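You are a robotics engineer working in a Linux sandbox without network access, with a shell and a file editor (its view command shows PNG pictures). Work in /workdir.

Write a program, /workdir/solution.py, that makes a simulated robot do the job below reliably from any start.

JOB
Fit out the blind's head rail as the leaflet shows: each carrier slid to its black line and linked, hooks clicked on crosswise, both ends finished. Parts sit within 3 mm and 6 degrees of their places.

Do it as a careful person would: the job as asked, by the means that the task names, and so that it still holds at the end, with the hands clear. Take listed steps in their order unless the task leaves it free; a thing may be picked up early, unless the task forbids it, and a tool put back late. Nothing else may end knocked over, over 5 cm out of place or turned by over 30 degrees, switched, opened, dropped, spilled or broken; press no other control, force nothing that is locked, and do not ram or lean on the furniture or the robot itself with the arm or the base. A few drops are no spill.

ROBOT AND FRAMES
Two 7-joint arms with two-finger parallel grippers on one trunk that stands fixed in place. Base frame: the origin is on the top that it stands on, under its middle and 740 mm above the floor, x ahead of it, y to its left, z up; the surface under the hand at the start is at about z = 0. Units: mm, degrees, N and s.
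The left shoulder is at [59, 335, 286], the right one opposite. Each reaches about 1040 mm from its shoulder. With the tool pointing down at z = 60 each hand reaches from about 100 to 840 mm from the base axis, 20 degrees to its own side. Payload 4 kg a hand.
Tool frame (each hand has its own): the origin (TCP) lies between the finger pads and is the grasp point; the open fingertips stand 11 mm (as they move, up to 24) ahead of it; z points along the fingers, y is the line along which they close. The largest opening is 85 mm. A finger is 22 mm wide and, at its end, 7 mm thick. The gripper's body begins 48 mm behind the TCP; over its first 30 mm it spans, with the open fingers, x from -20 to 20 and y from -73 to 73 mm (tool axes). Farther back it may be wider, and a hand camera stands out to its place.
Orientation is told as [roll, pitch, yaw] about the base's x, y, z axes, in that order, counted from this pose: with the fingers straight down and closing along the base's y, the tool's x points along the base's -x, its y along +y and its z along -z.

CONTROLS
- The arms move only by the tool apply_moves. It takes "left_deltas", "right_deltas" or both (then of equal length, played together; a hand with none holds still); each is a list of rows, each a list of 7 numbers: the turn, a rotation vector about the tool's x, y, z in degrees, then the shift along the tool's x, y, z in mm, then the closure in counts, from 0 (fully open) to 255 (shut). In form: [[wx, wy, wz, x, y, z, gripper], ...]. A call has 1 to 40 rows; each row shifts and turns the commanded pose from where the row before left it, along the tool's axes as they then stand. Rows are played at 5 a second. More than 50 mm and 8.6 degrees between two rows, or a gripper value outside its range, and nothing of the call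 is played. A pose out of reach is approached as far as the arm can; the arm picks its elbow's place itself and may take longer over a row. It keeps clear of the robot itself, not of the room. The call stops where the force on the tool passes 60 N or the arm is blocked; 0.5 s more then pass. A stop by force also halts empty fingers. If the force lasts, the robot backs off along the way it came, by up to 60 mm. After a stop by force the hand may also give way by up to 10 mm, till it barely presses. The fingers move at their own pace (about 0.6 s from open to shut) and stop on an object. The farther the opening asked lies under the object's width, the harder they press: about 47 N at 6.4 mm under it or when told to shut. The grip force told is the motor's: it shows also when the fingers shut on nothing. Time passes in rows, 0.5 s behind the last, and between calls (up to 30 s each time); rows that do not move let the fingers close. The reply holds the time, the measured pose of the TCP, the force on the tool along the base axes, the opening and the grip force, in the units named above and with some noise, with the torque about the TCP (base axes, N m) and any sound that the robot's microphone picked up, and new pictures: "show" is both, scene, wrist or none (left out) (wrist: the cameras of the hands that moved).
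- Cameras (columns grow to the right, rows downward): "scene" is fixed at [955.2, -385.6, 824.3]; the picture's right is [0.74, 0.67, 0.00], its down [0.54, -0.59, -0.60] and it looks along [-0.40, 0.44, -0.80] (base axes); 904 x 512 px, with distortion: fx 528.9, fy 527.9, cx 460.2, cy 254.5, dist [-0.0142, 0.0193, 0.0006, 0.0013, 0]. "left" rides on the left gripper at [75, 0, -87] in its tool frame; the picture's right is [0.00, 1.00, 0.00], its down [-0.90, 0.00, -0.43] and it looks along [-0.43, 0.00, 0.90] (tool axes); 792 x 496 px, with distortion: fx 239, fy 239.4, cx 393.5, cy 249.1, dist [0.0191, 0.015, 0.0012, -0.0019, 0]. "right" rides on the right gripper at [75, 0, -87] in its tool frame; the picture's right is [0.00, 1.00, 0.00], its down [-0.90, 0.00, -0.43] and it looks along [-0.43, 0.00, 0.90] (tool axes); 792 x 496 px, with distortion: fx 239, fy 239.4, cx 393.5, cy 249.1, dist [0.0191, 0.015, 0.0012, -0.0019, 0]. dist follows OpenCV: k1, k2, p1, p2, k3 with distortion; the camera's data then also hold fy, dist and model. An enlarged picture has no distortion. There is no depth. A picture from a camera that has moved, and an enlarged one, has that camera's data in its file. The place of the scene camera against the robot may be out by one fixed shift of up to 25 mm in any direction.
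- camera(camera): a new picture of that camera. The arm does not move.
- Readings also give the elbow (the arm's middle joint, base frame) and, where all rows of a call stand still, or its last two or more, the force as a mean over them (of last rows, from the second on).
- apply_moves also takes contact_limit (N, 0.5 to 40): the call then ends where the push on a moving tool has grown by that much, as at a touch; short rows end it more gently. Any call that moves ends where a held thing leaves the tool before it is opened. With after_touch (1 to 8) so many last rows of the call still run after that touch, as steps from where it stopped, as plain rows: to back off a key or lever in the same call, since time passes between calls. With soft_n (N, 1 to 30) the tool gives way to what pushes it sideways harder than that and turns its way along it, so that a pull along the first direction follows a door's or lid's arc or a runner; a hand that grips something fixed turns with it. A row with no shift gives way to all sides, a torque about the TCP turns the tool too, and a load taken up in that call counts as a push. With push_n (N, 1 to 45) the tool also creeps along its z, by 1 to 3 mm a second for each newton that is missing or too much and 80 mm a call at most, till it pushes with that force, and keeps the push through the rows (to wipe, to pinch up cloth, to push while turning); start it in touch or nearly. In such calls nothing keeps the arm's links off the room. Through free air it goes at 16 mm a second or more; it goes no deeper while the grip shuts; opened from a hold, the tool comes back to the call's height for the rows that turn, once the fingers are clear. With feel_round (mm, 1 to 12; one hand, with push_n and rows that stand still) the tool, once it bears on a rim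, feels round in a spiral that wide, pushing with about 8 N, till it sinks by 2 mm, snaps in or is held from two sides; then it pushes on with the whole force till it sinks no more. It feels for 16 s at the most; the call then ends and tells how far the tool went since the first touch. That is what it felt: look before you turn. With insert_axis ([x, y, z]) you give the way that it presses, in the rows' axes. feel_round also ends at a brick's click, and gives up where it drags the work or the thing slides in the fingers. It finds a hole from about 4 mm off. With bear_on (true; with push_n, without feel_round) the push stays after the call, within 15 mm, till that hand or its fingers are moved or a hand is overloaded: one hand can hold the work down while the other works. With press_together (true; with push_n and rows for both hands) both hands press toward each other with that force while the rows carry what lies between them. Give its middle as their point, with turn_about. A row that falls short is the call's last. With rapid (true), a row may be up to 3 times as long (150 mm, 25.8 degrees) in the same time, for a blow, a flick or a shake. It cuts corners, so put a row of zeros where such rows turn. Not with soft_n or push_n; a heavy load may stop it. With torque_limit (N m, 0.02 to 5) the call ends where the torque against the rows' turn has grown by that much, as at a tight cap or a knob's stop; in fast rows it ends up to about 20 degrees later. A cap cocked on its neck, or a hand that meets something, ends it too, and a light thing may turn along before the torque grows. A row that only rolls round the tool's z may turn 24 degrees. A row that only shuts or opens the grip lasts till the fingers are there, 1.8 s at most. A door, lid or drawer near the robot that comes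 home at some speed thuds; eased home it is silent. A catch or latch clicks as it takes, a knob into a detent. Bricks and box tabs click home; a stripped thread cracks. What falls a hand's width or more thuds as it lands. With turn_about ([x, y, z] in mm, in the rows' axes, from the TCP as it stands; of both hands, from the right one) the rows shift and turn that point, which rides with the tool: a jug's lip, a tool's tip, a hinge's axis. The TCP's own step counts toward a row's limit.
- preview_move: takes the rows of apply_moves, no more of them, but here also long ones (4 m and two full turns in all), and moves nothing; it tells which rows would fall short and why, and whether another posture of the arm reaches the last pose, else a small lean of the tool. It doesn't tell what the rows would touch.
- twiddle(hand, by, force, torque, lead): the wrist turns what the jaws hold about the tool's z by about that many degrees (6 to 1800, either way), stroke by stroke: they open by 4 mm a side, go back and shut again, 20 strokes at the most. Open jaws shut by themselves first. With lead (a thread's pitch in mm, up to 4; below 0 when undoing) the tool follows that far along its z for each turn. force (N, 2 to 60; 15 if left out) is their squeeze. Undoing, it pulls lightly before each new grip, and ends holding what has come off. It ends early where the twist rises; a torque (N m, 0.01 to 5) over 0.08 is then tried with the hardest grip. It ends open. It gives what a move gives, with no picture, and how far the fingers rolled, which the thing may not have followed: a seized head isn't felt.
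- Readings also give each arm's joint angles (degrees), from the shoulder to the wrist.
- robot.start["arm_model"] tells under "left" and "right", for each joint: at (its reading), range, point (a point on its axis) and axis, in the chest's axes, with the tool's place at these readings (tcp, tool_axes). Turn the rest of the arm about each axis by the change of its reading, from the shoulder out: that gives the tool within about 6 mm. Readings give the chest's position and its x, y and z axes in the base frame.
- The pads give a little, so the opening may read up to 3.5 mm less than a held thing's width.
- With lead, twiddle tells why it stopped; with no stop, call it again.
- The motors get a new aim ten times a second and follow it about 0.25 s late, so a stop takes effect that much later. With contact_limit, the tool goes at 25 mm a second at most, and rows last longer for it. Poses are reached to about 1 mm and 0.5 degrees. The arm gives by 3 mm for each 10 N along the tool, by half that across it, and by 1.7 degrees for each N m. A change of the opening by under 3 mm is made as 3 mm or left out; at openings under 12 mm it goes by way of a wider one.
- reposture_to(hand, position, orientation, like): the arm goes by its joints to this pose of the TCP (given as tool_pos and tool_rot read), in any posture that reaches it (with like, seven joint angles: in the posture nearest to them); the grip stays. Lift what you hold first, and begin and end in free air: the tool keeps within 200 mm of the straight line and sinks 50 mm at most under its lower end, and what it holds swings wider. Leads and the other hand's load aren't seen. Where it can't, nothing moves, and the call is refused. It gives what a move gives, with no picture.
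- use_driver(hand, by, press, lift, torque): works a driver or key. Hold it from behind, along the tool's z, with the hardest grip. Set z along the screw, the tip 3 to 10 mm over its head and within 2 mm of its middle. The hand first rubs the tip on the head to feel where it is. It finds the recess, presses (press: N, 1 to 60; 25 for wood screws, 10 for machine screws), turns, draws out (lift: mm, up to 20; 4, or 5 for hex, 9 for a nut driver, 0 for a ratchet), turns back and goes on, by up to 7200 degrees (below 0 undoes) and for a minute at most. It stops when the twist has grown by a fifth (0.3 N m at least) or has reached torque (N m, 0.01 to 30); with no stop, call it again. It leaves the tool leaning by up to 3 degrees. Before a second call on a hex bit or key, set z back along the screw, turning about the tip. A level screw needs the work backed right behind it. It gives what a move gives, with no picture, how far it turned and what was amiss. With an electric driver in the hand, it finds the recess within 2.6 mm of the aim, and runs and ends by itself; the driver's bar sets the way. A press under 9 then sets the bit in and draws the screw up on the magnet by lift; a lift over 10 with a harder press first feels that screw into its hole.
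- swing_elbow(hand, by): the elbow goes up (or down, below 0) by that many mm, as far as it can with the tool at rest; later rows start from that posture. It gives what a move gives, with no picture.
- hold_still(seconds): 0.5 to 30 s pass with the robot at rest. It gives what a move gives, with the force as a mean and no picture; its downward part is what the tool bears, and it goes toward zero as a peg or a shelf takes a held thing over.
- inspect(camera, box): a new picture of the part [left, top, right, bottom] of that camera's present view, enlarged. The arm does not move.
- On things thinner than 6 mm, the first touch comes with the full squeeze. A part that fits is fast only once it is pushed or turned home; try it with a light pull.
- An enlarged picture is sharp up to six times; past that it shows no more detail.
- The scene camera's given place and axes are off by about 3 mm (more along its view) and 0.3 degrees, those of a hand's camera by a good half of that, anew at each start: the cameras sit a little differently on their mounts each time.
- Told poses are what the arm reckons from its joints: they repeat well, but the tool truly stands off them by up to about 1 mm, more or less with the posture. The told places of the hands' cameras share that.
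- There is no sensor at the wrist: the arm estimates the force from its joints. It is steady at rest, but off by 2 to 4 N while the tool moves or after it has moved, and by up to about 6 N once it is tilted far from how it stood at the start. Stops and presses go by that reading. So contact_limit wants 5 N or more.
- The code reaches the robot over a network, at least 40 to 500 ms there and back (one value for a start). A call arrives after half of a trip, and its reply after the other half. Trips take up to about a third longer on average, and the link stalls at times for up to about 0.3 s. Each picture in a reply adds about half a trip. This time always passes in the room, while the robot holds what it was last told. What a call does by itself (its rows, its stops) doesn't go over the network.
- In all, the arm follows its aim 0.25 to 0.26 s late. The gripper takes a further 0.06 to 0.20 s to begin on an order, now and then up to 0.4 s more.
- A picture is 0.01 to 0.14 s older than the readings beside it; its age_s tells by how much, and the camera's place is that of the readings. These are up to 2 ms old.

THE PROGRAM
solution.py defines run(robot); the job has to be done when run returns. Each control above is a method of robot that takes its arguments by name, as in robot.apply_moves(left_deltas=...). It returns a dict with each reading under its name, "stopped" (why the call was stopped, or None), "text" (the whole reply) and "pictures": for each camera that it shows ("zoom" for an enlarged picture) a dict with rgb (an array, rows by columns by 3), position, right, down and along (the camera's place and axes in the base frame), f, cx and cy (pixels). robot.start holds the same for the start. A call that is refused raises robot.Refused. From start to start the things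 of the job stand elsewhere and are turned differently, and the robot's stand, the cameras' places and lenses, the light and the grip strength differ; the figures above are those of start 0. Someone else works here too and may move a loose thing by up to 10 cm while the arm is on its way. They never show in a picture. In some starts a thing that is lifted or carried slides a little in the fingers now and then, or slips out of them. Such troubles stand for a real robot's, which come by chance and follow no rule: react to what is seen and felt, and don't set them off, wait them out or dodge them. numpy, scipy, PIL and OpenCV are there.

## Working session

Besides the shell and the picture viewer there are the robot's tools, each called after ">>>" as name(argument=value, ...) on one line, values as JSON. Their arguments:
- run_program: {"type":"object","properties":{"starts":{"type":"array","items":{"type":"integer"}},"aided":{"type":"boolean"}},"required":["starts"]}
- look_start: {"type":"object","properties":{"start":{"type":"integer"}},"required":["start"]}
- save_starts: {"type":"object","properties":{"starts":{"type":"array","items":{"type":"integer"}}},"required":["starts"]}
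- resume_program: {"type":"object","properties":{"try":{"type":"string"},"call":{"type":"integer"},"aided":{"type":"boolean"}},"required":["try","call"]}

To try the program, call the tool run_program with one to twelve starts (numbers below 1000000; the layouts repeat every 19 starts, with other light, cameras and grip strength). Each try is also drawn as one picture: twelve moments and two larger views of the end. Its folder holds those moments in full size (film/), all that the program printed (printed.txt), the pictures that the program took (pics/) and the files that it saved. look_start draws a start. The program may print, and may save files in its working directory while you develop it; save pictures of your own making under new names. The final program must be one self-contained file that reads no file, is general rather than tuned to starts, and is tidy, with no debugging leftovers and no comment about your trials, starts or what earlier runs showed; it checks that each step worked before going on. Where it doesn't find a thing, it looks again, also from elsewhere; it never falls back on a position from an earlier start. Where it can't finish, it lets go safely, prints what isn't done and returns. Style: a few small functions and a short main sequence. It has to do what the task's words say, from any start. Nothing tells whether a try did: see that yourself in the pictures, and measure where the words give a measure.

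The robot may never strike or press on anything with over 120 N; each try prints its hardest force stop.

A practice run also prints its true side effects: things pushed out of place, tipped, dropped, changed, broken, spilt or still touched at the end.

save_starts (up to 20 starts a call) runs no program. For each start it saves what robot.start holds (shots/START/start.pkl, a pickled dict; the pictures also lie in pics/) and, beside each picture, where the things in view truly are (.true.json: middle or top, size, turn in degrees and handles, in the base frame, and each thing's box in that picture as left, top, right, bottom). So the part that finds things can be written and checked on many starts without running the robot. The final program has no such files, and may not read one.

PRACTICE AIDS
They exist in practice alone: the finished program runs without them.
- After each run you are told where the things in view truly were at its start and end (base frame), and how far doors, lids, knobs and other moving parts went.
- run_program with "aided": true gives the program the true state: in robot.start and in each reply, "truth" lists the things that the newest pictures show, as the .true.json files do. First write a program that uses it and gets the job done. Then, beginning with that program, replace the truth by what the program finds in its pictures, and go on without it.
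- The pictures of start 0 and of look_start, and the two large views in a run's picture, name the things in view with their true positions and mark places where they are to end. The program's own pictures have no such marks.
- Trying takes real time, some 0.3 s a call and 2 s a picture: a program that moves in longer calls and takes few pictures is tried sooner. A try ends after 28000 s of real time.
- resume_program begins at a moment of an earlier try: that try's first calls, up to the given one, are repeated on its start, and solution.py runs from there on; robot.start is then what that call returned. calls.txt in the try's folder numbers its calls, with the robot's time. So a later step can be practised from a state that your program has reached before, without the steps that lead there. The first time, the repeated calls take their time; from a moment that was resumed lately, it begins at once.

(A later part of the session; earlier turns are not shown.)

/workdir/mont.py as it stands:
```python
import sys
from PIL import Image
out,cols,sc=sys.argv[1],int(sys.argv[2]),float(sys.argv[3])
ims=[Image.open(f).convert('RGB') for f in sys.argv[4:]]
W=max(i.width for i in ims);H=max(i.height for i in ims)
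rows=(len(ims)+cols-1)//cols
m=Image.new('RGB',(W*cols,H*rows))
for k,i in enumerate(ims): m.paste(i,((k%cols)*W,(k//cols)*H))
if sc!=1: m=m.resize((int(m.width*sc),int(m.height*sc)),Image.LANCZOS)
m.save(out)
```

```bash
cd /workdir; cat src/e_arm.py src/f_bench.py src/g_plan.py
```

```text
# ---------------------------------------------------------------- the arms

DOWN, CRUISE, ALOFT, PARKED = pose(axes=np.diag([-1., 1, -1])), 112., 335., np.array([310., 630, 230])
OPENINGS, COUNTS = (0, 4.4, 15.2, 28.4, 45.2, 58.4, 72.4, 85.2), (255, 240, 210, 170, 120, 80, 40, 0)


class Trouble(Exception):
    """A step did not work out."""


class OutOfReach(Trouble):
    """An arm fell short of a pose."""


def require(condition, otherwise):
    if not condition:
        raise Trouble(otherwise)


def upright_tool(at, yaw=0.):
    return shift(*at) @ turn(yaw * Z) @ DOWN


class Arm:
    """One arm with its gripper and camera.

    T is the measured tool pose, aim the commanded one, and grasp the tool's pose in the axes of its load."""

    def __init__(self, robot, side):
        self.robot, self.side, self.sign = robot, side, 1 if side == 'left' else -1
        self.counts, self.snapped = 0, False
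        self.read(robot.start)
        self.aim, self.load, self.grasp, self.calibrated = self.T, None, None, False
        self.lens = robot.start['pictures'][side]
        axes = Rotation.from_matrix(np.c_[self.lens['right'], self.lens['down'], self.lens['along']]).as_matrix()
        self.mount = inv(self.T) @ pose(self.lens['position'], axes)
        model = robot.start['arm_model'][side]
        joints = np.array(model['point']) + robot.start['chest position']
        self.shoulder = joints[1]
        self.upper, self.fore = norm(joints[3] - joints[1]), norm(joints[5] - joints[3])
        self.length = norm(np.array(model['tcp']) - model['point'][5])

    def read(self, reply):
        axes = Rotation.from_euler('xyz', reply[self.side + '_tool_rot'], degrees=True).as_matrix()
        self.T = pose(reply[self.side + '_tool_pos'], axes) @ DOWN
        self.force, self.elbow = np.array(reply[self.side + '_contact_force']), reply[self.side + '_elbow']
        self.width, self.joints = reply[self.side + '_width'], reply[self.side + '_joint angles']
        self.snapped |= 'snap' in reply['text']

    @property
    def held(self):
        """The placed shape of the load."""
        return self.load.part.kind.shape, self.T @ inv(self.grasp)

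    def links(self, T):
        """Elbow and wrist, from the shoulder, for tool poses with the elbow up."""
        wrist = T[..., :3, 3] - self.length * T[..., :3, 2] - self.shoulder
        reach, ahead = norm(wrist)[..., None], unit(wrist)
        cos = np.clip((reach ** 2 + self.upper ** 2 - self.fore ** 2) / (2 * reach * self.upper), -1, 1)
        return self.upper * (cos * ahead + np.sqrt(1 - cos ** 2) * unit(Z - ahead * ahead[..., 2:])), wrist

    def posture(self, T):
        """The wrist's distance from the shoulder, its bend, and its twist (0 with the camera outward)."""
        elbow, wrist = self.links(T)
        x, y, z = np.moveaxis(np.einsum('...ij,...i->...j', T[..., :3, :3], unit(wrist - elbow)), -1, 0)
        return norm(wrist), np.degrees(np.arccos(np.clip(z, -1, 1))), np.degrees(np.arctan2(-y, x))

    def room(self, T):
        """How far hand and wrist stay, seen from above, from the other arm where it is parked."""
        base = abs(self.shoulder[:2])
        ends = np.array([T[..., :2, 3], T[..., :2, 3] - self.length * T[..., :2, 2]]) * [1, -self.sign] - base
        other = PARKED[:2] - base
        return norm(ends - np.clip(ends @ other / (other @ other), 0, 1)[..., None] * other).min(0)

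    def strain(self, T):
        """How near tool poses come to the arm's limits; infinite beyond them."""
        (reach, bend, twist), room = self.posture(T), self.room(T)
        excess = [(reach - 660) / 40, (420 - reach) / 60, (45 - bend) / 12, (bend - 95) / 12, (280 - room) / 30]
        allowed = (280 < reach) & (reach < 720) & (15 < bend) & (bend < 110) & (abs(twist) < 158) & (room > 180)
        return np.where(allowed, (np.maximum(excess, 0) ** 2).sum(0) + (twist / 135) ** 4, np.inf)

    def route(self, goal, height):
        """Poses that lead up to a height and round the shoulder, without overtwisting, to above a goal."""
        ends, way = [], []
        for T in (self.aim, goal):
            T = shift(z=max(height - T[2, 3], 0)) @ T
            x, y, z = T[:3, 3] - self.shoulder
            ends.append(np.r_[np.arctan2(y, x), np.hypot(x, y), z, self.posture(T)[2], T[:3, 2]])
        ends[0][3] += 360 * round((self.sign * self.joints[6] - ends[0][3]) / 360)
        distance, degrees = norm((goal - self.aim)[:3, 3]), abs(ends[1][3] - ends[0][3])
        for share in np.linspace(0, 1, 2 + int(max(distance / 80, degrees / 25, mismatch(self.aim, goal)[1] / 25))):
            bearing, radius, z, twist, *axis = ends[0] + share * (ends[1] - ends[0])
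            axis = unit(axis - Z * np.sin(share * np.pi) * norm(ends[1][4:] - ends[0][4:]))
            x = unit(np.cross(Y, axis))
            at = self.shoulder + [radius * np.cos(bearing), radius * np.sin(bearing), z]
            T = pose(at, np.c_[x, np.cross(axis, x), axis])
            wrist = self.links(T)[1]
            T[:3, 3] += unit(wrist) * np.clip(norm(wrist), 280, 722) - wrist
            way.append(T @ turn((twist - self.posture(T)[2]) * Z))
        return way

    def rows(self, way, step=45.):
        """Rows that lead from the commanded pose through the poses of a way, and then stand still."""
        rows, last = [], self.aim
        for goal in way:
            count = int(np.ceil(max(norm((goal - last)[:3, 3]) / step, norm(turn_between(last, goal)) / 8.4) - 1e-4))
            stages = [last] + [blend(last, goal, (i + 1) / count) for i in range(count)]
            rows += [[*map(float, np.r_[turn_between(A, B), (inv(A) @ B)[:3, 3]]), self.counts]
                     for A, B in zip(stages, stages[1:])]
            last = goal
        return rows + [[0] * 6 + [self.counts]]

    def move(self, *way, step=45., **options):
        """Goes through the poses; returns why it was stopped, or None."""
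        rows, stopped, short = self.rows(way, step), None, False
        while rows and not stopped and not short:
            reply = self.robot.apply_moves(**{self.side + '_deltas': rows[:40]}, **options)
            rows, stopped, short = rows[40:], reply['stopped'], 'out of reach' in reply['text']
            self.read(reply)
        free = all(mismatch(way[-1], self.T) < 1.5) and norm(self.force) < 7
        self.aim = self.T if stopped or short else blend(way[-1], self.T, .25 * free)
        if self.load and self.width < 1:
            self.load = None
            self.set_fingers(10)
            raise Trouble(f'the {self.side} hand lost its part')
        return stopped

    def go(self, *way, **options):
        """Goes through poses in free air, and makes sure that it got there."""
        stopped = self.move(*way, **options)
        off = mismatch(way[-1], self.T)
        self.aim = blend(self.aim, self.T, .8 * any(off >= 1.5))
        require(not stopped, f'the {self.side} arm was {stopped}')
        if any(off > (8, 5)):
            raise OutOfReach(f'the {self.side} arm fell short')

    def unwind(self):
        """Rises, and goes by its joints to a plain posture high over the table."""
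        self.move(self.route(self.aim, ALOFT)[0])
        at = [590, 220 * self.sign, ALOFT]
        self.read(self.robot.reposture_to(hand=self.side, position=at, orientation=[0, 0, 180],
                                          like=[10, 30, 0, 60, 0, 90, 0]))
        self.aim = self.T

    def lift_elbow(self):
        """Swings the elbow back up if it has sunk, for the arm's room is reckoned with it up."""
        sag = self.shoulder[2] + self.links(self.T)[0][2] - self.elbow[2]
        if sag > 90:
            self.read(self.robot.swing_elbow(hand=self.side, by=min(float(sag), 200)))
            self.go(self.aim)

    def touch(self, goal, limit=8):
        """Goes slowly toward a pose, as far as it can without pressing; returns how far it stays off."""
        if self.move(goal, contact_limit=limit) and mismatch(goal, self.T)[0] > 2:
            self.move(goal, contact_limit=limit + 3)
        return mismatch(goal, self.T)[0]

    def creep(self, *way):
        for goal in way:
            require(self.touch(goal, 10) < 3.5, f'the {self.side} hand met something')

    def set_fingers(self, opening):
        self.counts = int(round(np.interp(opening, OPENINGS, COUNTS)))
        self.read(self.robot.apply_moves(**{self.side + '_deltas': self.rows([])}))

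    def photo(self, points, zoom=6.):
        """An enlarged view that just holds the points."""
        p = moved(inv(self.T @ self.mount), np.reshape(points, (-1, 3)))
        uv = p[:, :2] / np.maximum(p[:, 2:], 1) * self.lens['f'] + [self.lens['cx'], self.lens['cy']]
        size = np.array(self.lens['rgb'].shape[1::-1], float)
        half = size / 2 * np.clip((np.ptp(uv, axis=0) / size).max(), 1 / zoom, .95)
        mid = np.clip((uv.min(0) + uv.max(0)) / 2, half, size - half)
        corners = [int(v) for v in np.r_[mid - half, mid + half]]
        picture = self.robot.inspect(camera=self.side, box=corners)['pictures']['zoom']
        return View(picture, self.T @ self.mount).behind([(hand(round(self.width), False), self.T)])

    def calibrate(self):
        """Finds where the camera truly sits, from a picture of the finger pads."""
        self.set_fingers(50)
        shape = pads(50.3)
        view = self.photo(moved(self.T, box(-11, 11, -36, 36, -25, 30)))
        view.pose, view.blockers = self.mount, []
        T, score = locate(shape, [shift(*(k * self.mount[:3, 2])) for k in range(-8, 9, 2)], [view], (6, 6, 0), .3, 9,
                          reaches=(1.2, .7, .4, .3), slack=(5, 5, 5, .01, .01, .01))
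        if score > .6:
            self.mount, self.calibrated = inv(T) @ self.mount, True


# ---------------------------------------------------------------- what lies where

class Part:
    """A loose part: its kind, its pose and the arms that have seen it from close by."""

    def __init__(self, kind, T):
        self.kind, self.T, self.seen_by = kind, T, set()

    @property
    def middle(self):
        return moved(self.T, self.kind.shape.middle)


class Bench:
    """All that is known of the work place. fitted holds the pose in the rail of each step's part."""

    def __init__(self, robot):
        self.arms = [Arm(robot, side) for side in ('left', 'right')]
        self.busy, self.unsure, self.setbacks, self.tries = self.arms[1], True, 0, 0
        self.rail = self.leaflet = self.table = None
        self.boards, self.loose, self.fitted, self.missed, self.shifted = [], [], {}, set(), set()

    def assembly(self, without=None):
        """The placed shapes of the rail and of the parts in it."""
        parts = [(SEATS[step][0].shape, self.rail @ T) for step, T in self.fitted.items() if step != without]
        return [(RAIL, self.rail)] + parts

    def whim(self, count):
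        """Extra costs that grow with each failed try at a step, so that the next try goes another way."""
        return np.random.default_rng(self.setbacks).random(count) * min(self.tries, 3)

    def others(self, part=None):
        return [(p.kind.shape, p.T) for p in self.loose if p is not part]

    def resting(self, kind, point):
        """Poses of a part that lies at a point, on the table or a board, or on the rail if that is near."""
        on_rail = RAIL.distance(moved(inv(self.rail), [[*point[:2], 20]]))[0] < 20
        return [shift(*point[:2], z) @ T for z in (4, 22, 38)[:1 + 2 * on_rail] for T in kind.lying(15)]

    def sunk(self, shape, T):
        """Whether a placed shape reaches into the table or a board, as no real part can."""
        corners = moved(T, shape.corners)
        depths = [-board.distance(moved(inv(U), corners)).min() for board, U in self.boards]
        return corners[:, 2].min() < -3 or max(depths, default=0) > 6

    def take_stock(self, views):
        """Finds the table, the boards, the leaflet, the rail and the loose parts in views from above."""
        found = [colours(view) for view in views]
        masks = {name: [c[name] for c in found] for name in found[0]}
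        former = [[] if T is None else [T] for T in (self.leaflet, self.rail)]
        leaflet, score = find_leaflet(views, masks['plain'], masks['table'], former[0])
        require(score > .45, 'the leaflet was not found')
        self.leaflet, self.table = leaflet, find_table(views, masks['table'])
        self.boards = find_boards(views, masks['wood'], self.table)
        views = [view.behind([(LEAFLET, self.leaflet)]) for view in views]
        whites = [mask * (1 - silhouette(view, [(LEAFLET, leaflet)], 3)) for view, mask in zip(views, masks['white'])]
        rail, score = find_rail([view.behind(self.assembly()[1:]) for view in views], whites, masks['table'], former[1])
        require(score > .3, 'the rail was not found')
        self.rail, self.loose = rail, []
        for kind in (CARRIER, STOP, LINK, EYE, PLUG, HOOK):
            count = sum(k is kind and step not in self.fitted for step, (k, _) in enumerate(SEATS))
            known = self.assembly() + self.others() + [(LEAFLET, self.leaflet)]
            spots = [mask * (1 - silhouette(view, known, 3)) for view, mask in zip(views, masks[kind.colour])]
            self.loose += self.find_parts(kind, count, views, spots) if count else []

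    def find_parts(self, kind, count, views, masks):
        """Fits a kind's shape to the strongest spots of its colour; returns the best fits."""
        x, y, _ = moved(inv(self.leaflet), np.insert(GRID, 2, 0, axis=2)).transpose(2, 0, 1)
        allowed, results = (self.table > 5) & ((x > -10) | (abs(y) > 280)), []
        for _ in range(count + 4):
            spots = [weight * cv2.GaussianBlur(chart(views, masks, z), (0, 0), kind.shape.radius / 4 / CELL)
                     for z, weight in ((kind.shape.middle[2], 1), (48, .7))]
            spots = np.max(spots, 0) * allowed
            if spots.max() < (.15 if len(results) < count else .3):
                break
            point = np.r_[GRID.reshape(-1, 2)[spots.argmax()], 10]
            allowed &= norm(GRID - point[:2]) > 10
            central = sorted(zip(views, masks), key=lambda pair: -pair[0].off_middle(point))
            near = {tuple(v.eye // 50): v.within(mask) for v, mask in central if v.shows(point[None], 10)[0]}
            near = sorted(near.values(), key=lambda view: norm(view.eye - point))[:3]
            if near:
                poses = self.resting(kind, point)
                T, score = best(identify(kind.shape, poses, near, (14, 14, 6), 2., (4, 3, 2, 1.4), 5))
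                if score > .3:
                    bodies = [silhouette(view, [(kind.shape, T)], 0) for view in views]
                    filled = sum((b & m).sum() for b, m in zip(bodies, masks)) / sum(b.sum() for b in bodies)
                    results.append((T, score * filled))
                    masks = [mask * (1 - silhouette(view, [(kind.shape, T)], 3)) for view, mask in zip(views, masks)]
        return [Part(kind, kind.settled(T)) for T, _ in sorted(results, key=lambda result: -result[1])[:count]]

    def headroom(self, arm, tools):
        """How far an arm stays from the leaflet at tool poses, beyond what is needed."""
        elbow, wrist = arm.links(np.array(tools))
        bones = arm.shoulder + np.vstack([*np.linspace(elbow / 4, elbow, 6), *np.linspace(elbow, wrist, 6)])
        return min(*(gap(hand(50), tool, LEAFLET, self.leaflet) - 8 for tool in tools),
                   LEAFLET.distance(moved(inv(self.leaflet), bones)).min() - 85)

    def spots(self, kind, part=None):
        """Free, level places to set a part down, each with its room, well spread and roomiest first."""
        points = np.insert(GRID[::8, ::8].reshape(-1, 2), 2, 4, axis=1)
        room = np.minimum(self.table[::8, ::8].ravel() - 35, 110)
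        for shape, T in self.boards:
            edge = (abs(moved(inv(T), points)) - shape.corners.max(0))[:, :2].max(1)
            room, points[:, 2] = np.minimum(room, abs(edge) + 15), np.where(edge < 0, BOARD + 4, points[:, 2])
        for shape, T in self.others(part) + [(RAIL, self.rail), (LANE, self.rail)]:
            room = np.minimum(room, shape.distance(moved(inv(T), points)))
        x, y, _ = moved(inv(self.leaflet), points).T
        room = np.minimum(room, np.maximum(x - 30, abs(y) - 260))
        room[np.min([norm(points - arm.shoulder * [1, 1, 0]) for arm in self.arms], 0) > 680] = 0
        spots = []
        while room.max() > kind.shape.radius + 20:
            spots.append((points[room.argmax()] - 4 * Z, room.max()))
            room[norm(points - spots[-1][0]) < 95] = 0
        return spots


# ---------------------------------------------------------------- choosing grips

SPARE = 9.
Grip = collections.namedtuple('Grip', 'T width cost')
Move = collections.namedtuple('Move', 'cost part arm grip goal final')


@functools.cache
def grips(kind):
    """The ways to hold a part, as tool poses in its axes; the first two are those that it is fitted with."""
    found = []
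    for rank, (axis, width, middle) in enumerate(kind.handles):
        places = [(0, kind.depth, 0)] * (rank == 0)
        for tilt, depth, aside in places + list(itertools.product(range(0, 360, 15), (2.5, 5, 9), (0, -6, 6))):
            z = turn(tilt * axis)[:3, :3] @ (X if axis[2] else -Z)
            T = pose(middle, np.c_[np.cross(axis, z), axis, z]) @ shift(aside, 0, depth - tip_length(width))
            if all(gap(hand(round(width + spare), False), T, kind.shape, np.eye(4)) > .7 for spare in (3, SPARE)):
                cost = .12 * rank + 4 / depth - .15 + abs(aside) / 25 if found else 0
                found += [Grip(T, width, cost), Grip(T @ turn(180 * Z), width, cost)]
    return found


@functools.cache
def extremes(kind):
    """The corners of the hand in the part's axes, for each grip."""
    return np.array([np.insert(moved(g.T, hand(round(g.width)).corners), 3, 1, axis=1) for g in grips(kind)])


def reach_costs(bench, kind, poses, floors):
    """For each arm, pose and grip: the cost of holding the part there, by posture and by room above the floor."""
    rows, which = np.unique((poses[:, 2] - np.outer(floors, (0, 0, 0, 1))).round(2), axis=0, return_inverse=True)
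    lowest = (extremes(kind) @ rows.T).min(1).T[which.ravel()]
    n, g = np.nonzero(lowest > 1.3)
    tools = np.float32(poses)[n] @ np.float32([grip.T for grip in grips(kind)])[g]
    costs = np.full((2, *lowest.shape), np.inf, np.float32)
    for cost, arm in zip(costs, bench.arms):
        cost[n, g] = .6 * arm.strain(tools) + 2 * (1 + tools[:, 2, 2]) ** 2 + .3 * np.maximum(3 - lowest[n, g], 0)
    return costs


def hand_gaps(things, tool, width):
    """How near the open hand comes to each thing on its way in to a tool pose."""
    shape = hand(round(width + SPARE))
    return np.array([min(gap(shape, tool @ shift(z=-back), *thing) for back in (0, 15, 30)) for thing in things])


def crowding(bench, arm, part, tool, width):
    """The cost of the hand's nearness to the other things at a tool pose."""
    things = bench.others(part) + bench.assembly() + [(shape, shift(z=-1) @ T) for shape, T in bench.boards]
    least = min(hand_gaps(things, tool, width).min(), bench.headroom(arm, [tool]))
    return .4 * max(4 - least, 0) + (least < .8) * (12 - 4 * least)


def plan(bench, parts, goals=()):
    """The first move on the cheapest way of one of the parts to a goal, or without goals to a free place.

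    The way may lead over free places, where the part is taken anew, by either arm or by another grip."""
    kind = parts[0].kind
    spots = bench.spots(kind, parts[0] if len(parts) == 1 else None)
    lying, holds, first = kind.lying(30, kind.steady), grips(kind), len(parts) + len(goals)
    poses = np.array([p.T for p in parts] + list(goals) + [shift(*at) @ T for at, _ in spots for T in lying])
    near = np.mean([p.middle for p in parts], 0)
    tolls, floors = np.array([(0, 0)] * first + [(2.5 + norm(at - near) / 600 - room / 110, at[2])
                                                 for at, room in spots for _ in lying], float).T
    costs = reach_costs(bench, kind, poses, floors)
    costs[:, len(parts):first, 2:] = np.inf
    for n, g in itertools.product(range(len(parts), first), (0, 1)):
        if kind in SLIDERS and (poses[n] @ holds[g].T)[:3, 0] @ bench.rail[:3, 0] > 0:
            costs[:, n, g] = np.inf
    grip_costs = np.float32([g.cost for g in holds] + bench.whim(len(holds)))
    switch = np.array([.8 * (arm is not bench.busy) for arm in bench.arms])
    ends = np.full(len(poses), np.inf, np.float32)
    ends[len(parts):first] = 0
    if not len(goals):
        ends[first:] = tolls[first:] + 1.5 * (poses[first:, 2, 2] < .99)
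    checked = set()
    while True:
        values = ends.copy()
        for _ in range(4 if len(goals) else 1):
            onward = (costs + values[:, None]).min(1) + grip_costs
            reached = values.copy()
            values[first:] = np.minimum(values, (costs + onward[:, None]).min((0, 2)) + tolls)[first:]
        totals = costs[:, :len(parts)] + onward[:, None] + switch[:, None, None]
        a, p, g = np.unravel_index(totals.argmin(), totals.shape)
        if np.isinf(totals.min()):
            return None
        n = (costs[a, :, g] + reached).argmin()
        b, h = np.unravel_index((costs[:, n] + onward).argmin(), onward.shape)
        new = {(a, p, g), (a, n, g), *[(b, n, h)] * bool(n >= first and len(goals))} - checked
        if not new:
            return Move(totals.min(), parts[p], bench.arms[a], holds[g], poses[n], n < first)
        checked |= new
        for a, n, g in new:
            arm, tool = bench.arms[a], poses[n] @ holds[g].T
            if len(parts) <= n < first:
                costs[a, n, g] += max(-bench.headroom(arm, [tool]), 0)
            else:
                costs[a, n, g] += crowding(bench, arm, parts[p], tool, holds[g].width)
```

```bash
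cd /workdir; cat dbg.py lg.py build.sh res.py tp.py; ls runs | tail -30
```

```text
# ======== debugging (dev builds only)
import time as _time, os as _os, pickle as _pickle, traceback as _tb
np.set_printoptions(precision=1, suppress=True, linewidth=200)
_log = open('log.txt', 'w'); _n = [0]; _calls = [0]; _depth = [0]; _B = [None]; _text = ['']
def L(*a): print(f'[{_calls[0]}]', *a, file=_log, flush=True)
def rel(A, B): return np.r_[(inv(A) @ B)[:3, 3], turn_between(A, B)]
_names = {id(k.shape): k.name.split()[-1] for k in (CARRIER, STOP, PLUG, LINK, HOOK, EYE)}; _names[id(RAIL)] = 'rail'
def _save(tag, views, items):
    ims = []
    for view in views:
        im = (255 * (view.rgb / 255.) ** .7).astype(np.uint8)
        for shape, T in items:
            for u in view.edges(shape, T)[1]: cv2.circle(im, (int(u[0] * 16), int(u[1] * 16)), 16, (0, 255, 255), -1, cv2.LINE_AA, 4)
        ims.append(cv2.resize(im, (792, 496)))
    _n[0] += 1
    cv2.imwrite(f'v{_n[0]:03d}_{_calls[0]}_{tag}.jpg', np.hstack(ims)[..., ::-1], [cv2.IMWRITE_JPEG_QUALITY, 85])
def _wrap(name, after):
    f = globals()[name]
    def g(*a, **k):
        _depth[0] += 1
        try: r = f(*a, **k)
        finally: _depth[0] -= 1
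        if not _depth[0]: after(r, *a, **k)
        return r
    globals()[name] = g
def _fitlog(r, shape, T, views, *a, **k):
    if shape is RAIL and a and a[0][0] == 3: return
    if shape.corners is RAIL.corners and shape is not RAIL: return L('    lines', round(r[1], 2), round((inv(_B[0].rail) @ r[0])[0, 3], 1))
    T0 = T[len(T) // 2] if isinstance(T, list) else T
    if shape is RAIL: T0 = _B[0].rail
    L('    fit', _names.get(id(shape)), round(r[1], 2), rel(T0, r[0]), *(['in rail', (inv(_B[0].rail) @ r[0])[:3, 3]] if _B[0] and shape is not RAIL and id(shape) in _names else []))
    if id(shape) in _names and len(views) == 1: _save(_names[id(shape)], views, [(shape, r[0])])
_wrap('fit', _fitlog); _wrap('locate', _fitlog); _wrap('identify', lambda *a, **k: 0)
def _reclog(r, bench, part, views, thorough):
    L('    seen' if thorough else '      neighbour', part.kind.name, round(r[1], 2), moved(r[0], part.kind.shape.middle), 'was', part.middle, 'tilt', round(angle(r[0][:3, 2], Z)), 'low', round(moved(r[0], part.kind.shape.corners)[:, 2].min(), 1))
    if thorough: _save('look', views, [(part.kind.shape, r[0])])
_wrap('recognise', _reclog)
_stock = Bench.take_stock
def _take_stock(self, views):
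    _depth[0] += 1; _B[0] = self
    try: _stock(self, views)
    finally:
        _depth[0] -= 1
        _pickle.dump(dict(survey=[dict(jpg=cv2.imencode('.jpg', v.rgb, [cv2.IMWRITE_JPEG_QUALITY, 97])[1], pose=v.pose, f=v.f, centre=v.centre) for v in views]), open(f'survey{_calls[0]}.pkl', 'wb'))
    L('stock', self.rail[:2, 3], [(p.kind.name.split()[-1][:2], *map(int, p.middle)) for p in self.loose])
Bench.take_stock = _take_stock
_move = Arm.move
def _m(self, *way, **o):
    r = _move(self, *way, **o)
    heard = [l[:90] for l in _text[0].split('\n') if 'heard' in l or 'out of reach' in l]
    L('        ', self.side[0], self.T[:3, 3], 'e', (self.T - way[-1])[:3, 3], round(mismatch(self.T, way[-1])[1], 1), 'F', self.force, 'w', self.width, 'p', np.round(self.posture(self.T)).astype(int), f'J{np.round(self.joints).astype(int)} elbow {self.elbow}' if abs(self.joints[2]) > 60 or self.elbow[2] < 430 else '', *heard, ('STOP ' + r.split('): ')[-1][:44]) if r else '')
    return r
Arm.move = _m
_ph = Arm.photo
def _p(self, *a, **k):
    v = _ph(self, *a, **k)
    with open('poses.txt', 'a') as f: print(_calls[0], self.side, self.width, *self.T.ravel(), *v.pose.ravel(), file=f)
    return v
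Arm.photo = _p
_sf = Arm.set_fingers
def _s(self, o): _sf(self, o); L('         fingers', round(o, 1), self.width, self.force)
Arm.set_fingers = _s
_plan = plan
def plan(bench, parts, goals=()):
    t = _time.process_time(); m = _plan(bench, parts, goals)
    if m: L('  plan', m.part.kind.name, m.part.middle, m.arm.side, 'cost', round(float(m.cost), 1), 'w', m.grip.width, 'tilt', round(angle((m.part.T @ m.grip.T)[:3, 2], -Z)), '->', 'FINAL' if m.final else m.goal[:3, 3], round(angle((m.goal @ m.grip.T)[:3, 2], -Z)), 'crowd', round(crowding(bench, m.arm, m.part, m.part.T @ m.grip.T, m.grip.width), 1), f'{_time.process_time() - t:.1f}s')
    else: L('  no plan')
    return m
def _announce(name):
    f = globals()[name]
    def g(bench, *a, **k):
        L(name.upper(), *[x for x in a if isinstance(x, int)])
        if name in ('put_in', 'put_on', 'true_up', 'survey'): _pickle.dump(_state(bench), open(f'state{_calls[0]}.pkl', 'wb'))
        try: return f(bench, *a, **k)
        except Trouble as e: (name in ('put_in', 'put_on', 'true_up', 'survey', 'make_safe')) and L('TROUBLE', name, e); raise
    globals()[name] = g
def _state(b):
    return dict(rail=b.rail, leaflet=b.leaflet, table=None if b.table is None else np.uint8(np.minimum(b.table, 255)), boards=[(s.solids, T) for s, T in b.boards], loose=[(p.kind.name, p.T) for p in b.loose], fitted=dict(b.fitted), busy=b.arms.index(b.busy), setbacks=b.setbacks,
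                arms=[{k: v for k, v in a.__dict__.items() if k not in ('robot', 'load', 'lens', 'text')} for a in b.arms])
for _x in ('put_in', 'put_on', 'true_up', 'survey', 'push_home', 'make_safe', 'stand_up', 'check_link', 'hand_over'): _announce(_x)
class _Counted:
    def __init__(self, robot): self._r = robot
    def __getattr__(self, name):
        v = getattr(self._r, name)
        if name in ('start', 'Refused'): return v
        def g(**k):
            _calls[0] += 1; r = v(**k); _text[0] = r['text']
            if name == 'reposture_to': L('UNWIND')
            if name == 'swing_elbow': L('SWING', k, r[k['hand'] + '_elbow'], r[k['hand'] + '_joint angles'], r['stopped'])
            return r
        return g
_run = _main = run
def run(robot):
    try: _run(_Counted(robot))
    except Exception: L(_tb.format_exc()); print(_tb.format_exc()[-600:])
import sys,re
run,a,b=sys.argv[1],int(sys.argv[2]),int(sys.argv[3]); pat=sys.argv[4] if len(sys.argv)>4 else ''
import glob
for l in open(glob.glob(f'runs/*{run}/log.txt')[-1]):
    m=re.match(r'\[(\d+)\]',l)
    if m and a<=int(m.group(1))<=b and re.search(pat,l):
        l=re.sub(r'\s+',' ',l).replace('[ ','[').replace(' ]',']').replace('-0. ','0 ').replace('-0.]','0]').replace('. ',' ').replace('.]',']')
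        print(l[:150])
#!/bin/bash
cd /workdir; cat src/*.py $@ > solution.py; python3 -c "import solution" && wc -l solution.py
"""res.py RUN CALL STEP LAST [extra.py]: dev build that restores the state saved at CALL and does actions STEP..LAST (0-6 put_in, 7-12 true_up, 13-22 put_on, 23 plug, 24-29 true_up)"""
import sys,pickle,base64,zlib,json,os,numpy as np
run,call,step,last=sys.argv[1],int(sys.argv[2]),int(sys.argv[3]),int(sys.argv[4])
d=pickle.load(open(f'runs/{run}/state{call}.pkl','rb'))
for a in d['arms']:
    j=json.load(open(f"runs/{run}/pics/000_{a['side']}.json")); a['lens']={k:j[k] for k in('f','cx','cy')}
blob=base64.b64encode(zlib.compress(pickle.dumps(d))).decode()
open('/tmp/res_state.py','w').write(f'''
import base64 as _b64, zlib as _z
def _restore(robot):
    d = _pickle.loads(_z.decompress(_b64.b64decode("{blob}")))
    K = {{k.name: k for k in (CARRIER, STOP, PLUG, LINK, HOOK, EYE)}}
    arms = []
    for x in d['arms']:
        a = Arm.__new__(Arm); a.__dict__.update(x); a.robot, a.load, a.snapped = robot, None, False; a.lens['rgb'] = np.zeros((496, 792, 3), np.uint8); arms.append(a)
    it = iter(arms); _A = globals()['Arm']; globals()['Arm'] = lambda r, s: next(it)
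    b = _Bench(robot); globals()['Arm'] = _A
    b.rail, b.leaflet, b.table, b.fitted, b.setbacks = d['rail'], d['leaflet'], np.float32(d['table']), d['fitted'], d['setbacks']
    b.boards = [(Shape(x, step=4), T) for x, T in d['boards']]; b.loose = [Part(K[k], T) for k, T in d['loose']]; b.busy = b.arms[d['busy']]
    _B[0] = b; _calls[0] = {call}
    return b
_Bench = Bench
def _run(robot):
    global Bench, persist
    b = _restore(robot); Bench = lambda r: b; b.unsure = {os.environ.get('SURVEY','0')=='1'}
    if 'extra' in globals(): return extra(b)
    _p, n = persist, [-1]
    def persist(bench, action, step, tries):
        n[0] += 1
        return _p(bench, action, step, tries) if {step} <= n[0] <= {last} else True
    _main(robot)
''')
os.system('./build.sh dbg.py /tmp/res_state.py '+' '.join(sys.argv[5:])+'; rm -f log.txt')
from rp import *
import re
_loc=locate; S=[]
def locate(shape,*a,**k):
    r=_loc(shape,*a,**k)
    if shape.corners is RAIL.corners: S.append(round(r[1],2))
    return r
track_rail.__globals__['locate']=locate
for run in sorted(glob.glob('runs/032*')):
    run=run[5:]; P={int(l.split()[0]):l.split()[1] for l in open(f'runs/{run}/poses.txt')}; mode=None; out=[]
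    for l in open(f'runs/{run}/log.txt'):
        if 'PUSH_HOME 6' in l: mode=1
        m=re.match(r'\[(\d+)\]\s+lines ',l)
        if m and mode:
            mode=0; call=int(m.group(1)); b=state(run,call)
            if 6 not in b.fitted: continue
            v=zoom(run,call,b.arms[P[call]=='right']); S.clear()
            try: track_rail(b,v); T=track_part(b,v,6,8); out.append((S[:2],None if T is None else round(T[0,3]-430,1)))
            except Trouble as e: out.append((S[:2],e))
    print(run,out)
029_start161
029_start162
030_start160
031_start150
032_start163
032_start164
032_start165
032_start166
032_start167
032_start170
032_start171
032_start173
033_start172
033_start174
033_start175
033_start176
033_start177
033_start178
033_start179
033_start180
033_start181
033_start187
035_start159
035_start172
035_start176
035_start178
035_start181
035_start187
035_start188
035_start189
```

```bash
cd /workdir; python3 lg.py 035_start188 270 335 | cut -c1-150; ls runs/035_start188/ | grep -E '_(29[0-9]|30[0-9]|31[0-9])_'
```

```text
[270] r [365.1 90.7 112] e [0.5 -0.5 0] 0.1 F [1.1 -1.6 0] w 0.0 p [542 54 144] 
[270] PUT_IN 6 
[270] plan end plug [636.6 141.5 13.9] left cost 4.9 w 42 tilt 45 -> [510.1 0.1 7.7] 45 crowd 0.0 1.8s 
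[271] r [308.3 -629.5 229.6] e [-1.7 0.5 -0.4] 0.2 F [-0.5 -1 0.8] w 0.0 p [462 61 0] 
[272] l [638.9 202.7 119.7] e [0.8 -1.4 0.8] 0.1 F [-0.1 0.5 0.6] w 0.0 p [608 64 17] 
[274] l [583.4 109.4 118.9] e [0.3 0.5 0] 0.1 F [-0.1 -0.6 -1] w 0.0 p [585 60 7] 
[275] seen end plug 0.85 [636.7 139.5 11.9] was [636.6 141.5 13.9] tilt 90 low 0.0 
[275] neighbour wand eye 0.78 [612 79 15] was [611.5 81.5 17.8] tilt 90 low 7.0 
[275] plan end plug [636.7 139.5 11.9] left cost 4.3 w 42 tilt 45 -> [510.1 0.1 7.7] 45 crowd 0.0 1.0s 
[276] fingers 51.0 51.5 [-0.1 -0.6 -0.9] 
[277] l [615.6 119.1 111.9] e [0.5 1.2 -0.1] 0.2 F [2.3 1.4 0.3] w 51.5 p [544 58 -125] 
[278] l [615 118.7 55.7] e [-0.1 0.8 -0.3] 0.2 F [2.3 2.3 1.4] w 51.5 p [543 55 -131] 
[279] l [630.5 133.5 34.7] e [0.4 0.6 -0.1] 0.2 F [1.9 1.7 0.2] w 51.5 p [545 53 -133] 
[280] fingers 0 42.1 [2 1.7 0.4] 
[281] l [498.5 -20.2 142.9] e [-0.1 -0.4 -1.1] 0.1 F [3.6 2.7 -0.2] w 42.1 p [639 88 50] 
[282] l [498.5 -19 54.2] e [-0.1 0.8 -1] 0.1 F [2.6 2.5 -1] w 42.1 p [633 81 45] 
[283] l [498.4 -19.2 32.5] e [-0.2 0.6 -0.3] 0.1 F [2.5 3 -0.9] w 42.1 p [634 80 44] 
[284] fingers 51.1 51.5 [2.3 2.8 -0.7] 
[285] l [487.6 -38 54.1] e [-0.3 0 0.2] 0.1 F [2.7 2.2 -0.9] w 51.5 p [644 84 45] 
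[285] plan end plug [510 0 23.9] right cost 1.6 w 42 tilt 0 -> FINAL 0 crowd 0.0 0.5s 
[286] l [311.1 630.1 231.9] e [1.1 0.1 1.9] 0.2 F [-0.2 -0.5 0.8] w 51.5 p [463 61 0] 
[287] r [511.5 -62.2 127.7] e [0 0.4 -1.2] 0.3 F [-0.5 0.2 0.6] w 0.0 p [551 57 1] 
[289] r [456.2 32.4 128.3] e [-0.3 -0.2 -0.6] 0.2 F [0 -2.1 0.7] w 0.0 p [563 58 13] 
[290] seen end plug 0.59 [508.7 1.1 23.4] was [510 0 23.9] tilt 4 low 7.5 
[290] plan end plug [508.7 1.1 23.4] right cost 0.8 w 42 tilt 4 -> FINAL 0 crowd 0.0 0.5s 
[291] fingers 51.0 51.5 [0 -2.2 0.6] 
[292] r [505.3 -3.8 111.3] e [-0.2 -0.4 -0.7] 0.3 F [-1.4 -0.3 -0.3] w 51.5 p [590 63 -22] 
[293] r [505.6 -3.7 72] e [0.1 -0.3 -0.6] 0.1 F [0.1 -1.5 0.4] w 51.5 p [583 58 -21] 
[294] r [504.4 -5.6 42.4] e [-0.3 -0.3 -0.2] 0.1 F [1.3 0 1.4] w 51.5 p [576 54 -21] 
[295] fingers 0 42.1 [1.3 -0.1 1.4] 
[296] r [364.2 118.2 143.3] e [-0.2 0.5 -0.7] 0.2 F [-0.2 -1.2 0.2] w 42.1 p [572 61 146] 
[297] r [364.3 117.5 59.3] e [-0.1 -0.2 -0.5] 0.2 F [0.4 -0.3 1] w 42.1 p [553 49 146] 
[298] lines 0.84 0.1 
[298] lines 0.46 -50.0 
[298] fit rail 0.82 [0.1 -0.8 0 0 0 0.1] 
[298] STAND_UP 
[299] r [364.8 117.5 35.1] e [0.4 -0.3 0.3] 0.2 F [-1.5 -1.2 -0.1] w 42.1 p [550 47 146] 
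[300] fingers 51.0 50.8 [-1.5 -1.2 -0.4] 
[301] fingers 0 42.1 [-1.4 -1.2 -0.3] 
[302] r [364.8 117.5 35.2] e [0.4 -0.3 -0.6] 0.2 F [-1.5 -1.3 -0.2] w 42.1 p [550 47 146] 
[303] lines 0.83 -0.0 
[303] lines 0.46 -50.1 
[303] fit rail 0.74 [0 0.9 0 0 0 -0.1] 
[303] fit plug 0.37 [2.4 -1.4 0 0 0 0] in rail [459.9 -2 0] 
[304] r [364.2 91 35.5] e [-0.2 0.3 -0.3] 0.2 F [-0.3 0.4 -0.3] w 42.1 p [528 44 144] 
[305] lines 0.21 0.6 
[305] lines 0.05 -17.5 
[305] HAND_OVER 6 
[306] fingers 51.1 50.8 [-0.9 -1.1 0] 
[307] r [364 90.8 65.3] e [-0.3 0 -0.4] 0.4 F [-0.1 -1.1 0.3] w 50.8 p [532 47 145] 
[307] TROUBLE put_in the lines on the rail do not show 
[307] MAKE_SAFE 
[307] SURVEY 
[308] r [310.4 -630.5 229.3] e [0.4 -0.5 -0.7] 0.3 F [-1.1 -0.2 0.9] w 50.8 p [464 61 1] 
[309] l [589.2 272.9 335.5] e [-1.2 -1.2 0.5] 0.2 F [0 0.4 0.9] w 51.5 p [640 90 -6] 
[310] fingers 85.2 85.1 [0.1 0.3 0.9] 
[313] l [305.1 274 334.3] e [-0.3 -0.1 -0.7] 0.2 F [1 0.2 -0.7] w 85.1 p [436 79 -14] 
[314] fingers 85.2 85.1 [0.8 0.2 -0.4] 
[317] l [305.2 274 334.6] e [-0.1 0 -0.4] 0.2 F [0.9 0.3 -0.8] w 85.1 p [437 79 -14] 
[318] UNWIND 
[319] l [309.9 630.4 229.8] e [-0.1 0.4 -0.2] 0.4 F [-0.3 0.6 0.7] w 85.1 p [461 61 1] 
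[320] r [590.2 -274.9 334.5] e [-0.2 -0.8 -0.5] 0.1 F [0 -1.2 0.3] w 50.8 p [644 90 6] 
[321] fingers 85.2 85.1 [-0.1 -1.1 0.2] 
[324] r [304.6 -274.3 334.6] e [-0.8 -0.2 -0.4] 0.0 F [-0.4 -0.4 1.2] w 85.1 p [439 79 14] 
[325] fingers 85.2 85.1 [-0.5 -0.3 1.2] 
[328] r [305 -274.3 335.1] e [-0.2 -0.2 0.1] 0.1 F [-0.3 -0.3 0] w 85.1 p [440 79 14] 
[329] UNWIND 
[329] stock [367.3 -359.6] [('li', 560, -320, 11), ('li', 555, -384, 11), ('li', 581, -215, 11), ('li', 563, -278, 11), ('ey', 611, 82, 17), ('ho', 44
[329] PUT_IN 6 
[329] PUSH_HOME 6 
[330] r [363.6 100.4 111.3] e [-0.5 0.1 -0.7] 0.3 F [0.5 -1.8 2.1] w 85.1 p [550 55 145] 
[331] r [364.5 100.5 70.5] e [0.4 0.2 -0.5] 0.4 F [0.7 -0.7 -0.1] w 85.1 p [539 48 144] 
[332] fingers 0 0.0 [0.7 -0.6 0] 
[333] lines 0.82 -1.3 
[333] lines 0.57 -51.4 
[333] fit rail 0.81 [-1.3 -0.7 0 0 0 0] 
[333] fit plug 0.45 [-2.5 0 0 0 0 0] in rail [428.4 0 0] 
[334] r [364.8 96.2 71.2] e [0.3 -0.3 0.2] 0.4 F [0.8 0.3 0.3] w 0.0 p [536 48 144] 
[335] r [365 95.9 56.4] e [0.5 -0.6 25.4] 0.1 F [-1.3 -0.9 0] w 0.0 p [534 47 144] STOP the force on the tool changed by as much as 
v111_290_look.jpg
v112_298_rail.jpg
v113_303_rail.jpg
v114_303_plug.jpg
```

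```bash
cd /workdir; grep -n -E 'TROUBLE|PUT_IN 6' runs/035_start178/log.txt
```

```text
340:[200] TROUBLE put_in the carrier is not where it was
468:[287] PUT_IN 6
563:[349] TROUBLE put_in the end plug does not go into the rail
585:[375] PUT_IN 6
```

```bash
cd /workdir; python3 lg.py 035_start178 287 349 | cut -c1-130 | tail -75; ls runs/035_start178/ | grep -E '_(31[0-9]|32[0-9]|33[0-9]|34[0-9])_'; ls runs/035_start188/pics | grep -E '^30[0-9]'; python3 lg.py 035_start178 190 200 | cut -c1-130
```

```text
[307] plan end plug [689.7 160.7 24.2] left cost 5.3 w 42 tilt 4 -> FINAL 0 crowd 0.0 0.5s 
[308] fingers 51.0 50.7 [2.1 1.7 -1] 
[309] l [683.7 160.6 111.7] e [-0.6 0.1 -0.3] 0.3 F [0.8 -0.8 -0.4] w 50.7 p [685 81 -16] 
[310] l [684.2 160.4 73.5] e [-0.1 -0.1 0.1] 0.3 F [0.6 1.3 -1] w 50.7 p [680 76 -15] 
[311] l [682.3 160.3 43.4] e [0.2 -0.2 0] 0.2 F [1.8 -0.3 0] w 50.7 p [674 72 -15] 
[312] fingers 0 42.2 [1.5 -0.4 -0.4] 
[313] l [143.2 -158.8 143] e [-0.2 -1 -1] 0.4 F [2.3 1.2 -0.9] w 42.2 p [527 55 -127] 
[314] l [143.9 -158.1 58.7] e [0.5 -0.3 -1.2] 0.4 F [1.7 1 0.1] w 42.2 p [507 43 -128] 
[315] lines 0.76 0.1 
[315] lines 0.47 -31.3 
[315] fit rail 0.81 [0.2 1.5 0 0 0 -0.2] 
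[315] STAND_UP 
[316] l [143.7 -158.2 35.2] e [0.6 -0.5 0.3] 0.2 F [2 1.5 3.9] w 42.2 p [504 40 -127] 
[317] fingers 51.0 50.7 [1.1 0.1 0.2] 
[318] fingers 0 42.2 [1.1 0.3 0.4] 
[319] l [143.3 -158.2 34.3] e [0.2 -0.5 -0.6] 0.2 F [0.9 0.2 0.4] w 42.2 p [504 40 -127] 
[320] lines 0.73 0.0 
[320] lines 0.5 -31.2 
[320] fit rail 0.82 [0.1 0 0 0 0 0] 
[320] fit plug 0.14 [-0.2 0.2 0 0 0 0] in rail [457.6 0.9 0] 
[321] l [161.2 -138.8 34.7] e [-0.3 -0.7 -0.2] 0.2 F [-1.2 -2.6 1.8] w 42.2 p [488 38 -125] 
[322] lines 0.61 -14.5 
[322] lines 0.13 -21.2 
[322] fit rail 0.82 [-14.5 0.6 0 0 0 0] 
[322] fit plug 0.18 [0.6 -3 0 0 0 0] in rail [446.6 -3.1 0.4] 
[323] l [153.4 -147.3 34.5] e [0.1 0.1 -0.4] 0.3 F [2.3 0.6 -0.7] w 42.2 p [495 39 -125] 
[323] STAND_UP 
[324] l [153.5 -147.4 34.5] e [0.2 0 0.2] 0.1 F [2.1 1.1 1.7] w 42.2 p [495 39 -125] 
[325] fingers 51.0 50.7 [3 0.4 0.5] 
[326] l [153.5 -147.5 36.8] e [0.2 -0.1 -0.5] 0.1 F [2.6 1.4 -0.6] w 50.7 p [496 40 -125] 
[327] l [153.5 -147.6 33.8] e [0.2 -0.2 -0.5] 0.1 F [2 -0.8 -0.6] w 50.7 p [495 39 -125] 
[328] fingers 0 42.2 [2.1 -0.8 -0.5] 
[329] l [153.5 -147.7 34] e [0.2 -0.3 -0.3] 0.2 F [2.1 -0.8 -0.4] w 42.2 p [495 39 -125] 
[330] lines 0.75 0.6 
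[330] lines 0.49 -30.2 
[330] fit rail 0.8 [0.6 -0.4 0 0 0 0] 
[330] fit plug 0.18 [-1.5 -0.4 0 0 0 0] in rail [455.9 0.6 0] 
[331] l [170.7 -128.3 34.3] e [-0.2 -0.6 0] 0.1 F [-0.9 -1.5 1.5] w 42.2 p [480 37 -123] 
[332] lines 0.61 -14.6 
[332] lines 0.12 -21.7 
[332] fit rail 0.82 [-14.6 0.6 0 0 0 0] 
[332] fit plug 0.16 [0.9 -3.4 0 0 0 0] in rail [446.9 -3.8 0.3] 
[333] l [162.4 -136.5 34] e [-0.4 0.7 -0.3] 0.2 F [0.9 1.9 -0.5] w 42.2 p [487 38 -124] 
[333] STAND_UP 
[334] l [162.4 -136.7 34.1] e [-0.4 0.5 0.1] 0.2 F [1 1.6 -0.9] w 42.2 p [487 38 -124] 
[335] fingers 51.0 50.7 [1 1.4 -1.2] 
[336] fingers 0 42.2 [1 1.5 -1] 
[337] l [162.2 -137 35] e [-0.6 0.2 0] 0.2 F [1.5 0.4 -0.7] w 42.2 p [487 38 -124] 
[338] lines 0.76 0.4 
[338] lines 0.5 -30.7 
[338] fit rail 0.72 [0.4 -0.4 0 0 0 -0.1] 
[338] fit plug 0.15 [0.6 -0.5 0 0 0 0] in rail [458.4 0 0.9] 
[339] l [180.9 -117.2 35.1] e [0.6 -0.1 0.1] 0.2 F [0.7 0.2 -1.1] w 42.2 p [472 36 -121] 
[340] lines 0.62 -15.4 
[340] lines 0.11 -22.9 
[340] fit rail 0.79 [-15.4 -0.3 0 0 0 0.1] 
[340] fit plug 0.15 [0.6 -1.5 0 0 0 0] in rail [446.4 -1.6 1] 
[341] l [172.6 -125.9 34.7] e [-0.3 0.1 -0.3] 0.3 F [2 1.6 -0.5] w 42.2 p [478 37 -123] 
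[341] STAND_UP 
[342] l [173 -125.8 34] e [0.1 0.2 -0.1] 0.3 F [1.3 1.4 0.1] w 42.2 p [478 37 -122] 
[343] fingers 51.0 50.7 [1.1 2 -0.1] 
[344] fingers 0 42.2 [1.2 2.1 0.1] 
[345] l [173 -125.7 34.1] e [0.1 0.3 -0.6] 0.1 F [1.2 2.2 0.3] w 42.2 p [478 37 -123] 
[346] lines 0.76 0.3 
[346] lines 0.48 -30.4 
[346] fit rail 0.82 [0.4 0.6 0 0 0 -0.1] 
[346] fit plug 0.15 [0.4 -0.1 0 0 0 0] in rail [457.5 -0.2 0] 
[347] l [191.7 -107.4 35] e [0.5 -0.7 0.3] 0.2 F [1.4 -0.5 -0.9] w 42.2 p [465 35 -120] 
[348] lines 0.62 -14.9 
[348] lines 0.13 -43.7 
[348] fit rail 0.76 [-14.9 0.8 0 0 0 0] 
[348] fit plug 0.18 [0.5 -3.8 0 0 0 0] in rail [446.3 -3.8 0.9] 
[349] l [183.1 -116.2 34.9] e [-0.4 -0.1 0.2] 0.2 F [2.1 2 -1.5] w 42.2 p [471 36 -121] 
[349] TROUBLE put_in the end plug does not go into the rail 
[349] MAKE_SAFE 
v112_315_rail.jpg
v113_320_rail.jpg
v114_320_plug.jpg
v115_322_rail.jpg
v116_322_plug.jpg
v117_330_rail.jpg
v118_330_plug.jpg
v119_332_rail.jpg
v120_332_plug.jpg
v121_338_rail.jpg
v122_338_plug.jpg
v123_340_rail.jpg
v124_340_plug.jpg
v125_346_rail.jpg
v126_346_plug.jpg
v127_348_rail.jpg
v128_348_plug.jpg
300_zoom.json
300_zoom.png
302_zoom.json
302_zoom.png
308_zoom.json
308_zoom.png
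[190] lines 0.82 -0.0 
[190] lines 0.27 -51.9 
[190] fit rail 0.73 [0 0.1 0 0 0 0] 
[190] fit carrier 0.7 [-0.1 0.2 0 0 0 0] in rail [356.3 0.2 3.1] 
[191] l [236.1 -59 46.9] e [-0.1 -0.2 0] 0.2 F [-0.6 -0.1 -1.6] w 0.0 p [438 34 -113] 
[192] lines 0.72 -0.1 
[192] lines 0.06 -54.7 
[192] fit rail 0.75 [-0.1 0.4 0 0 0 -0.1] 
[192] fit carrier 0.72 [-0.2 0.1 0 0 0 0] in rail [302 0.1 3.1] 
[193] l [238.7 -55.9 46.8] e [-0.1 -0.2 -0.1] 0.2 F [0.5 0.1 -0.5] w 0.0 p [436 33 -112] 
[194] lines 0.72 0.0 
[194] lines 0.03 -57.0 
[194] fit rail 0.76 [0 0 0 0 0 0] 
[194] fit carrier 0.71 [-0.3 0 0 0 0 0] in rail [297.9 0 3.1] 
[195] l [235.7 -59.2 72.6] e [0.4 0.1 0.7] 0.2 F [1.6 1.7 -2.7] w 0.0 p [442 37 -113] 
[195] PUT_IN 4 
[195] plan carrier [578.7 -77 22.3] right cost 10.3 w 36 tilt 42 -> [530 -60 0] 75 crowd 0.0 0.2s 
[196] l [311.3 630.1 229] e [1.3 0.1 -1] 0.5 F [1.3 -0.3 -1.3] w 0.0 p [464 61 0] 
[197] r [581.6 -140 127.1] e [1.4 -0.3 -0.2] 0.4 F [1.5 0.3 1.9] w 85.1 p [578 59 -9] 
[199] r [526.4 -44.6 128.4] e [1.2 -0.2 1.1] 0.4 F [1 0 1.6] w 85.1 p [571 59 2] 
[200] seen carrier 0.34 [577.1 -71.6 27.7] was [578.7 -77 22.3] tilt 11 low 0.0 
[200] TROUBLE put_in the carrier is not where it was 
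[200] MAKE_SAFE 
[200] SURVEY 
```

```bash
cd /workdir; python3 mont.py /tmp/m.png 2 1 runs/035_start178/v114_320_plug.jpg runs/035_start178/v116_322_plug.jpg runs/035_start188/v114_303_plug.jpg runs/035_start188/pics/302_zoom.png
```

```text
(no output)
```

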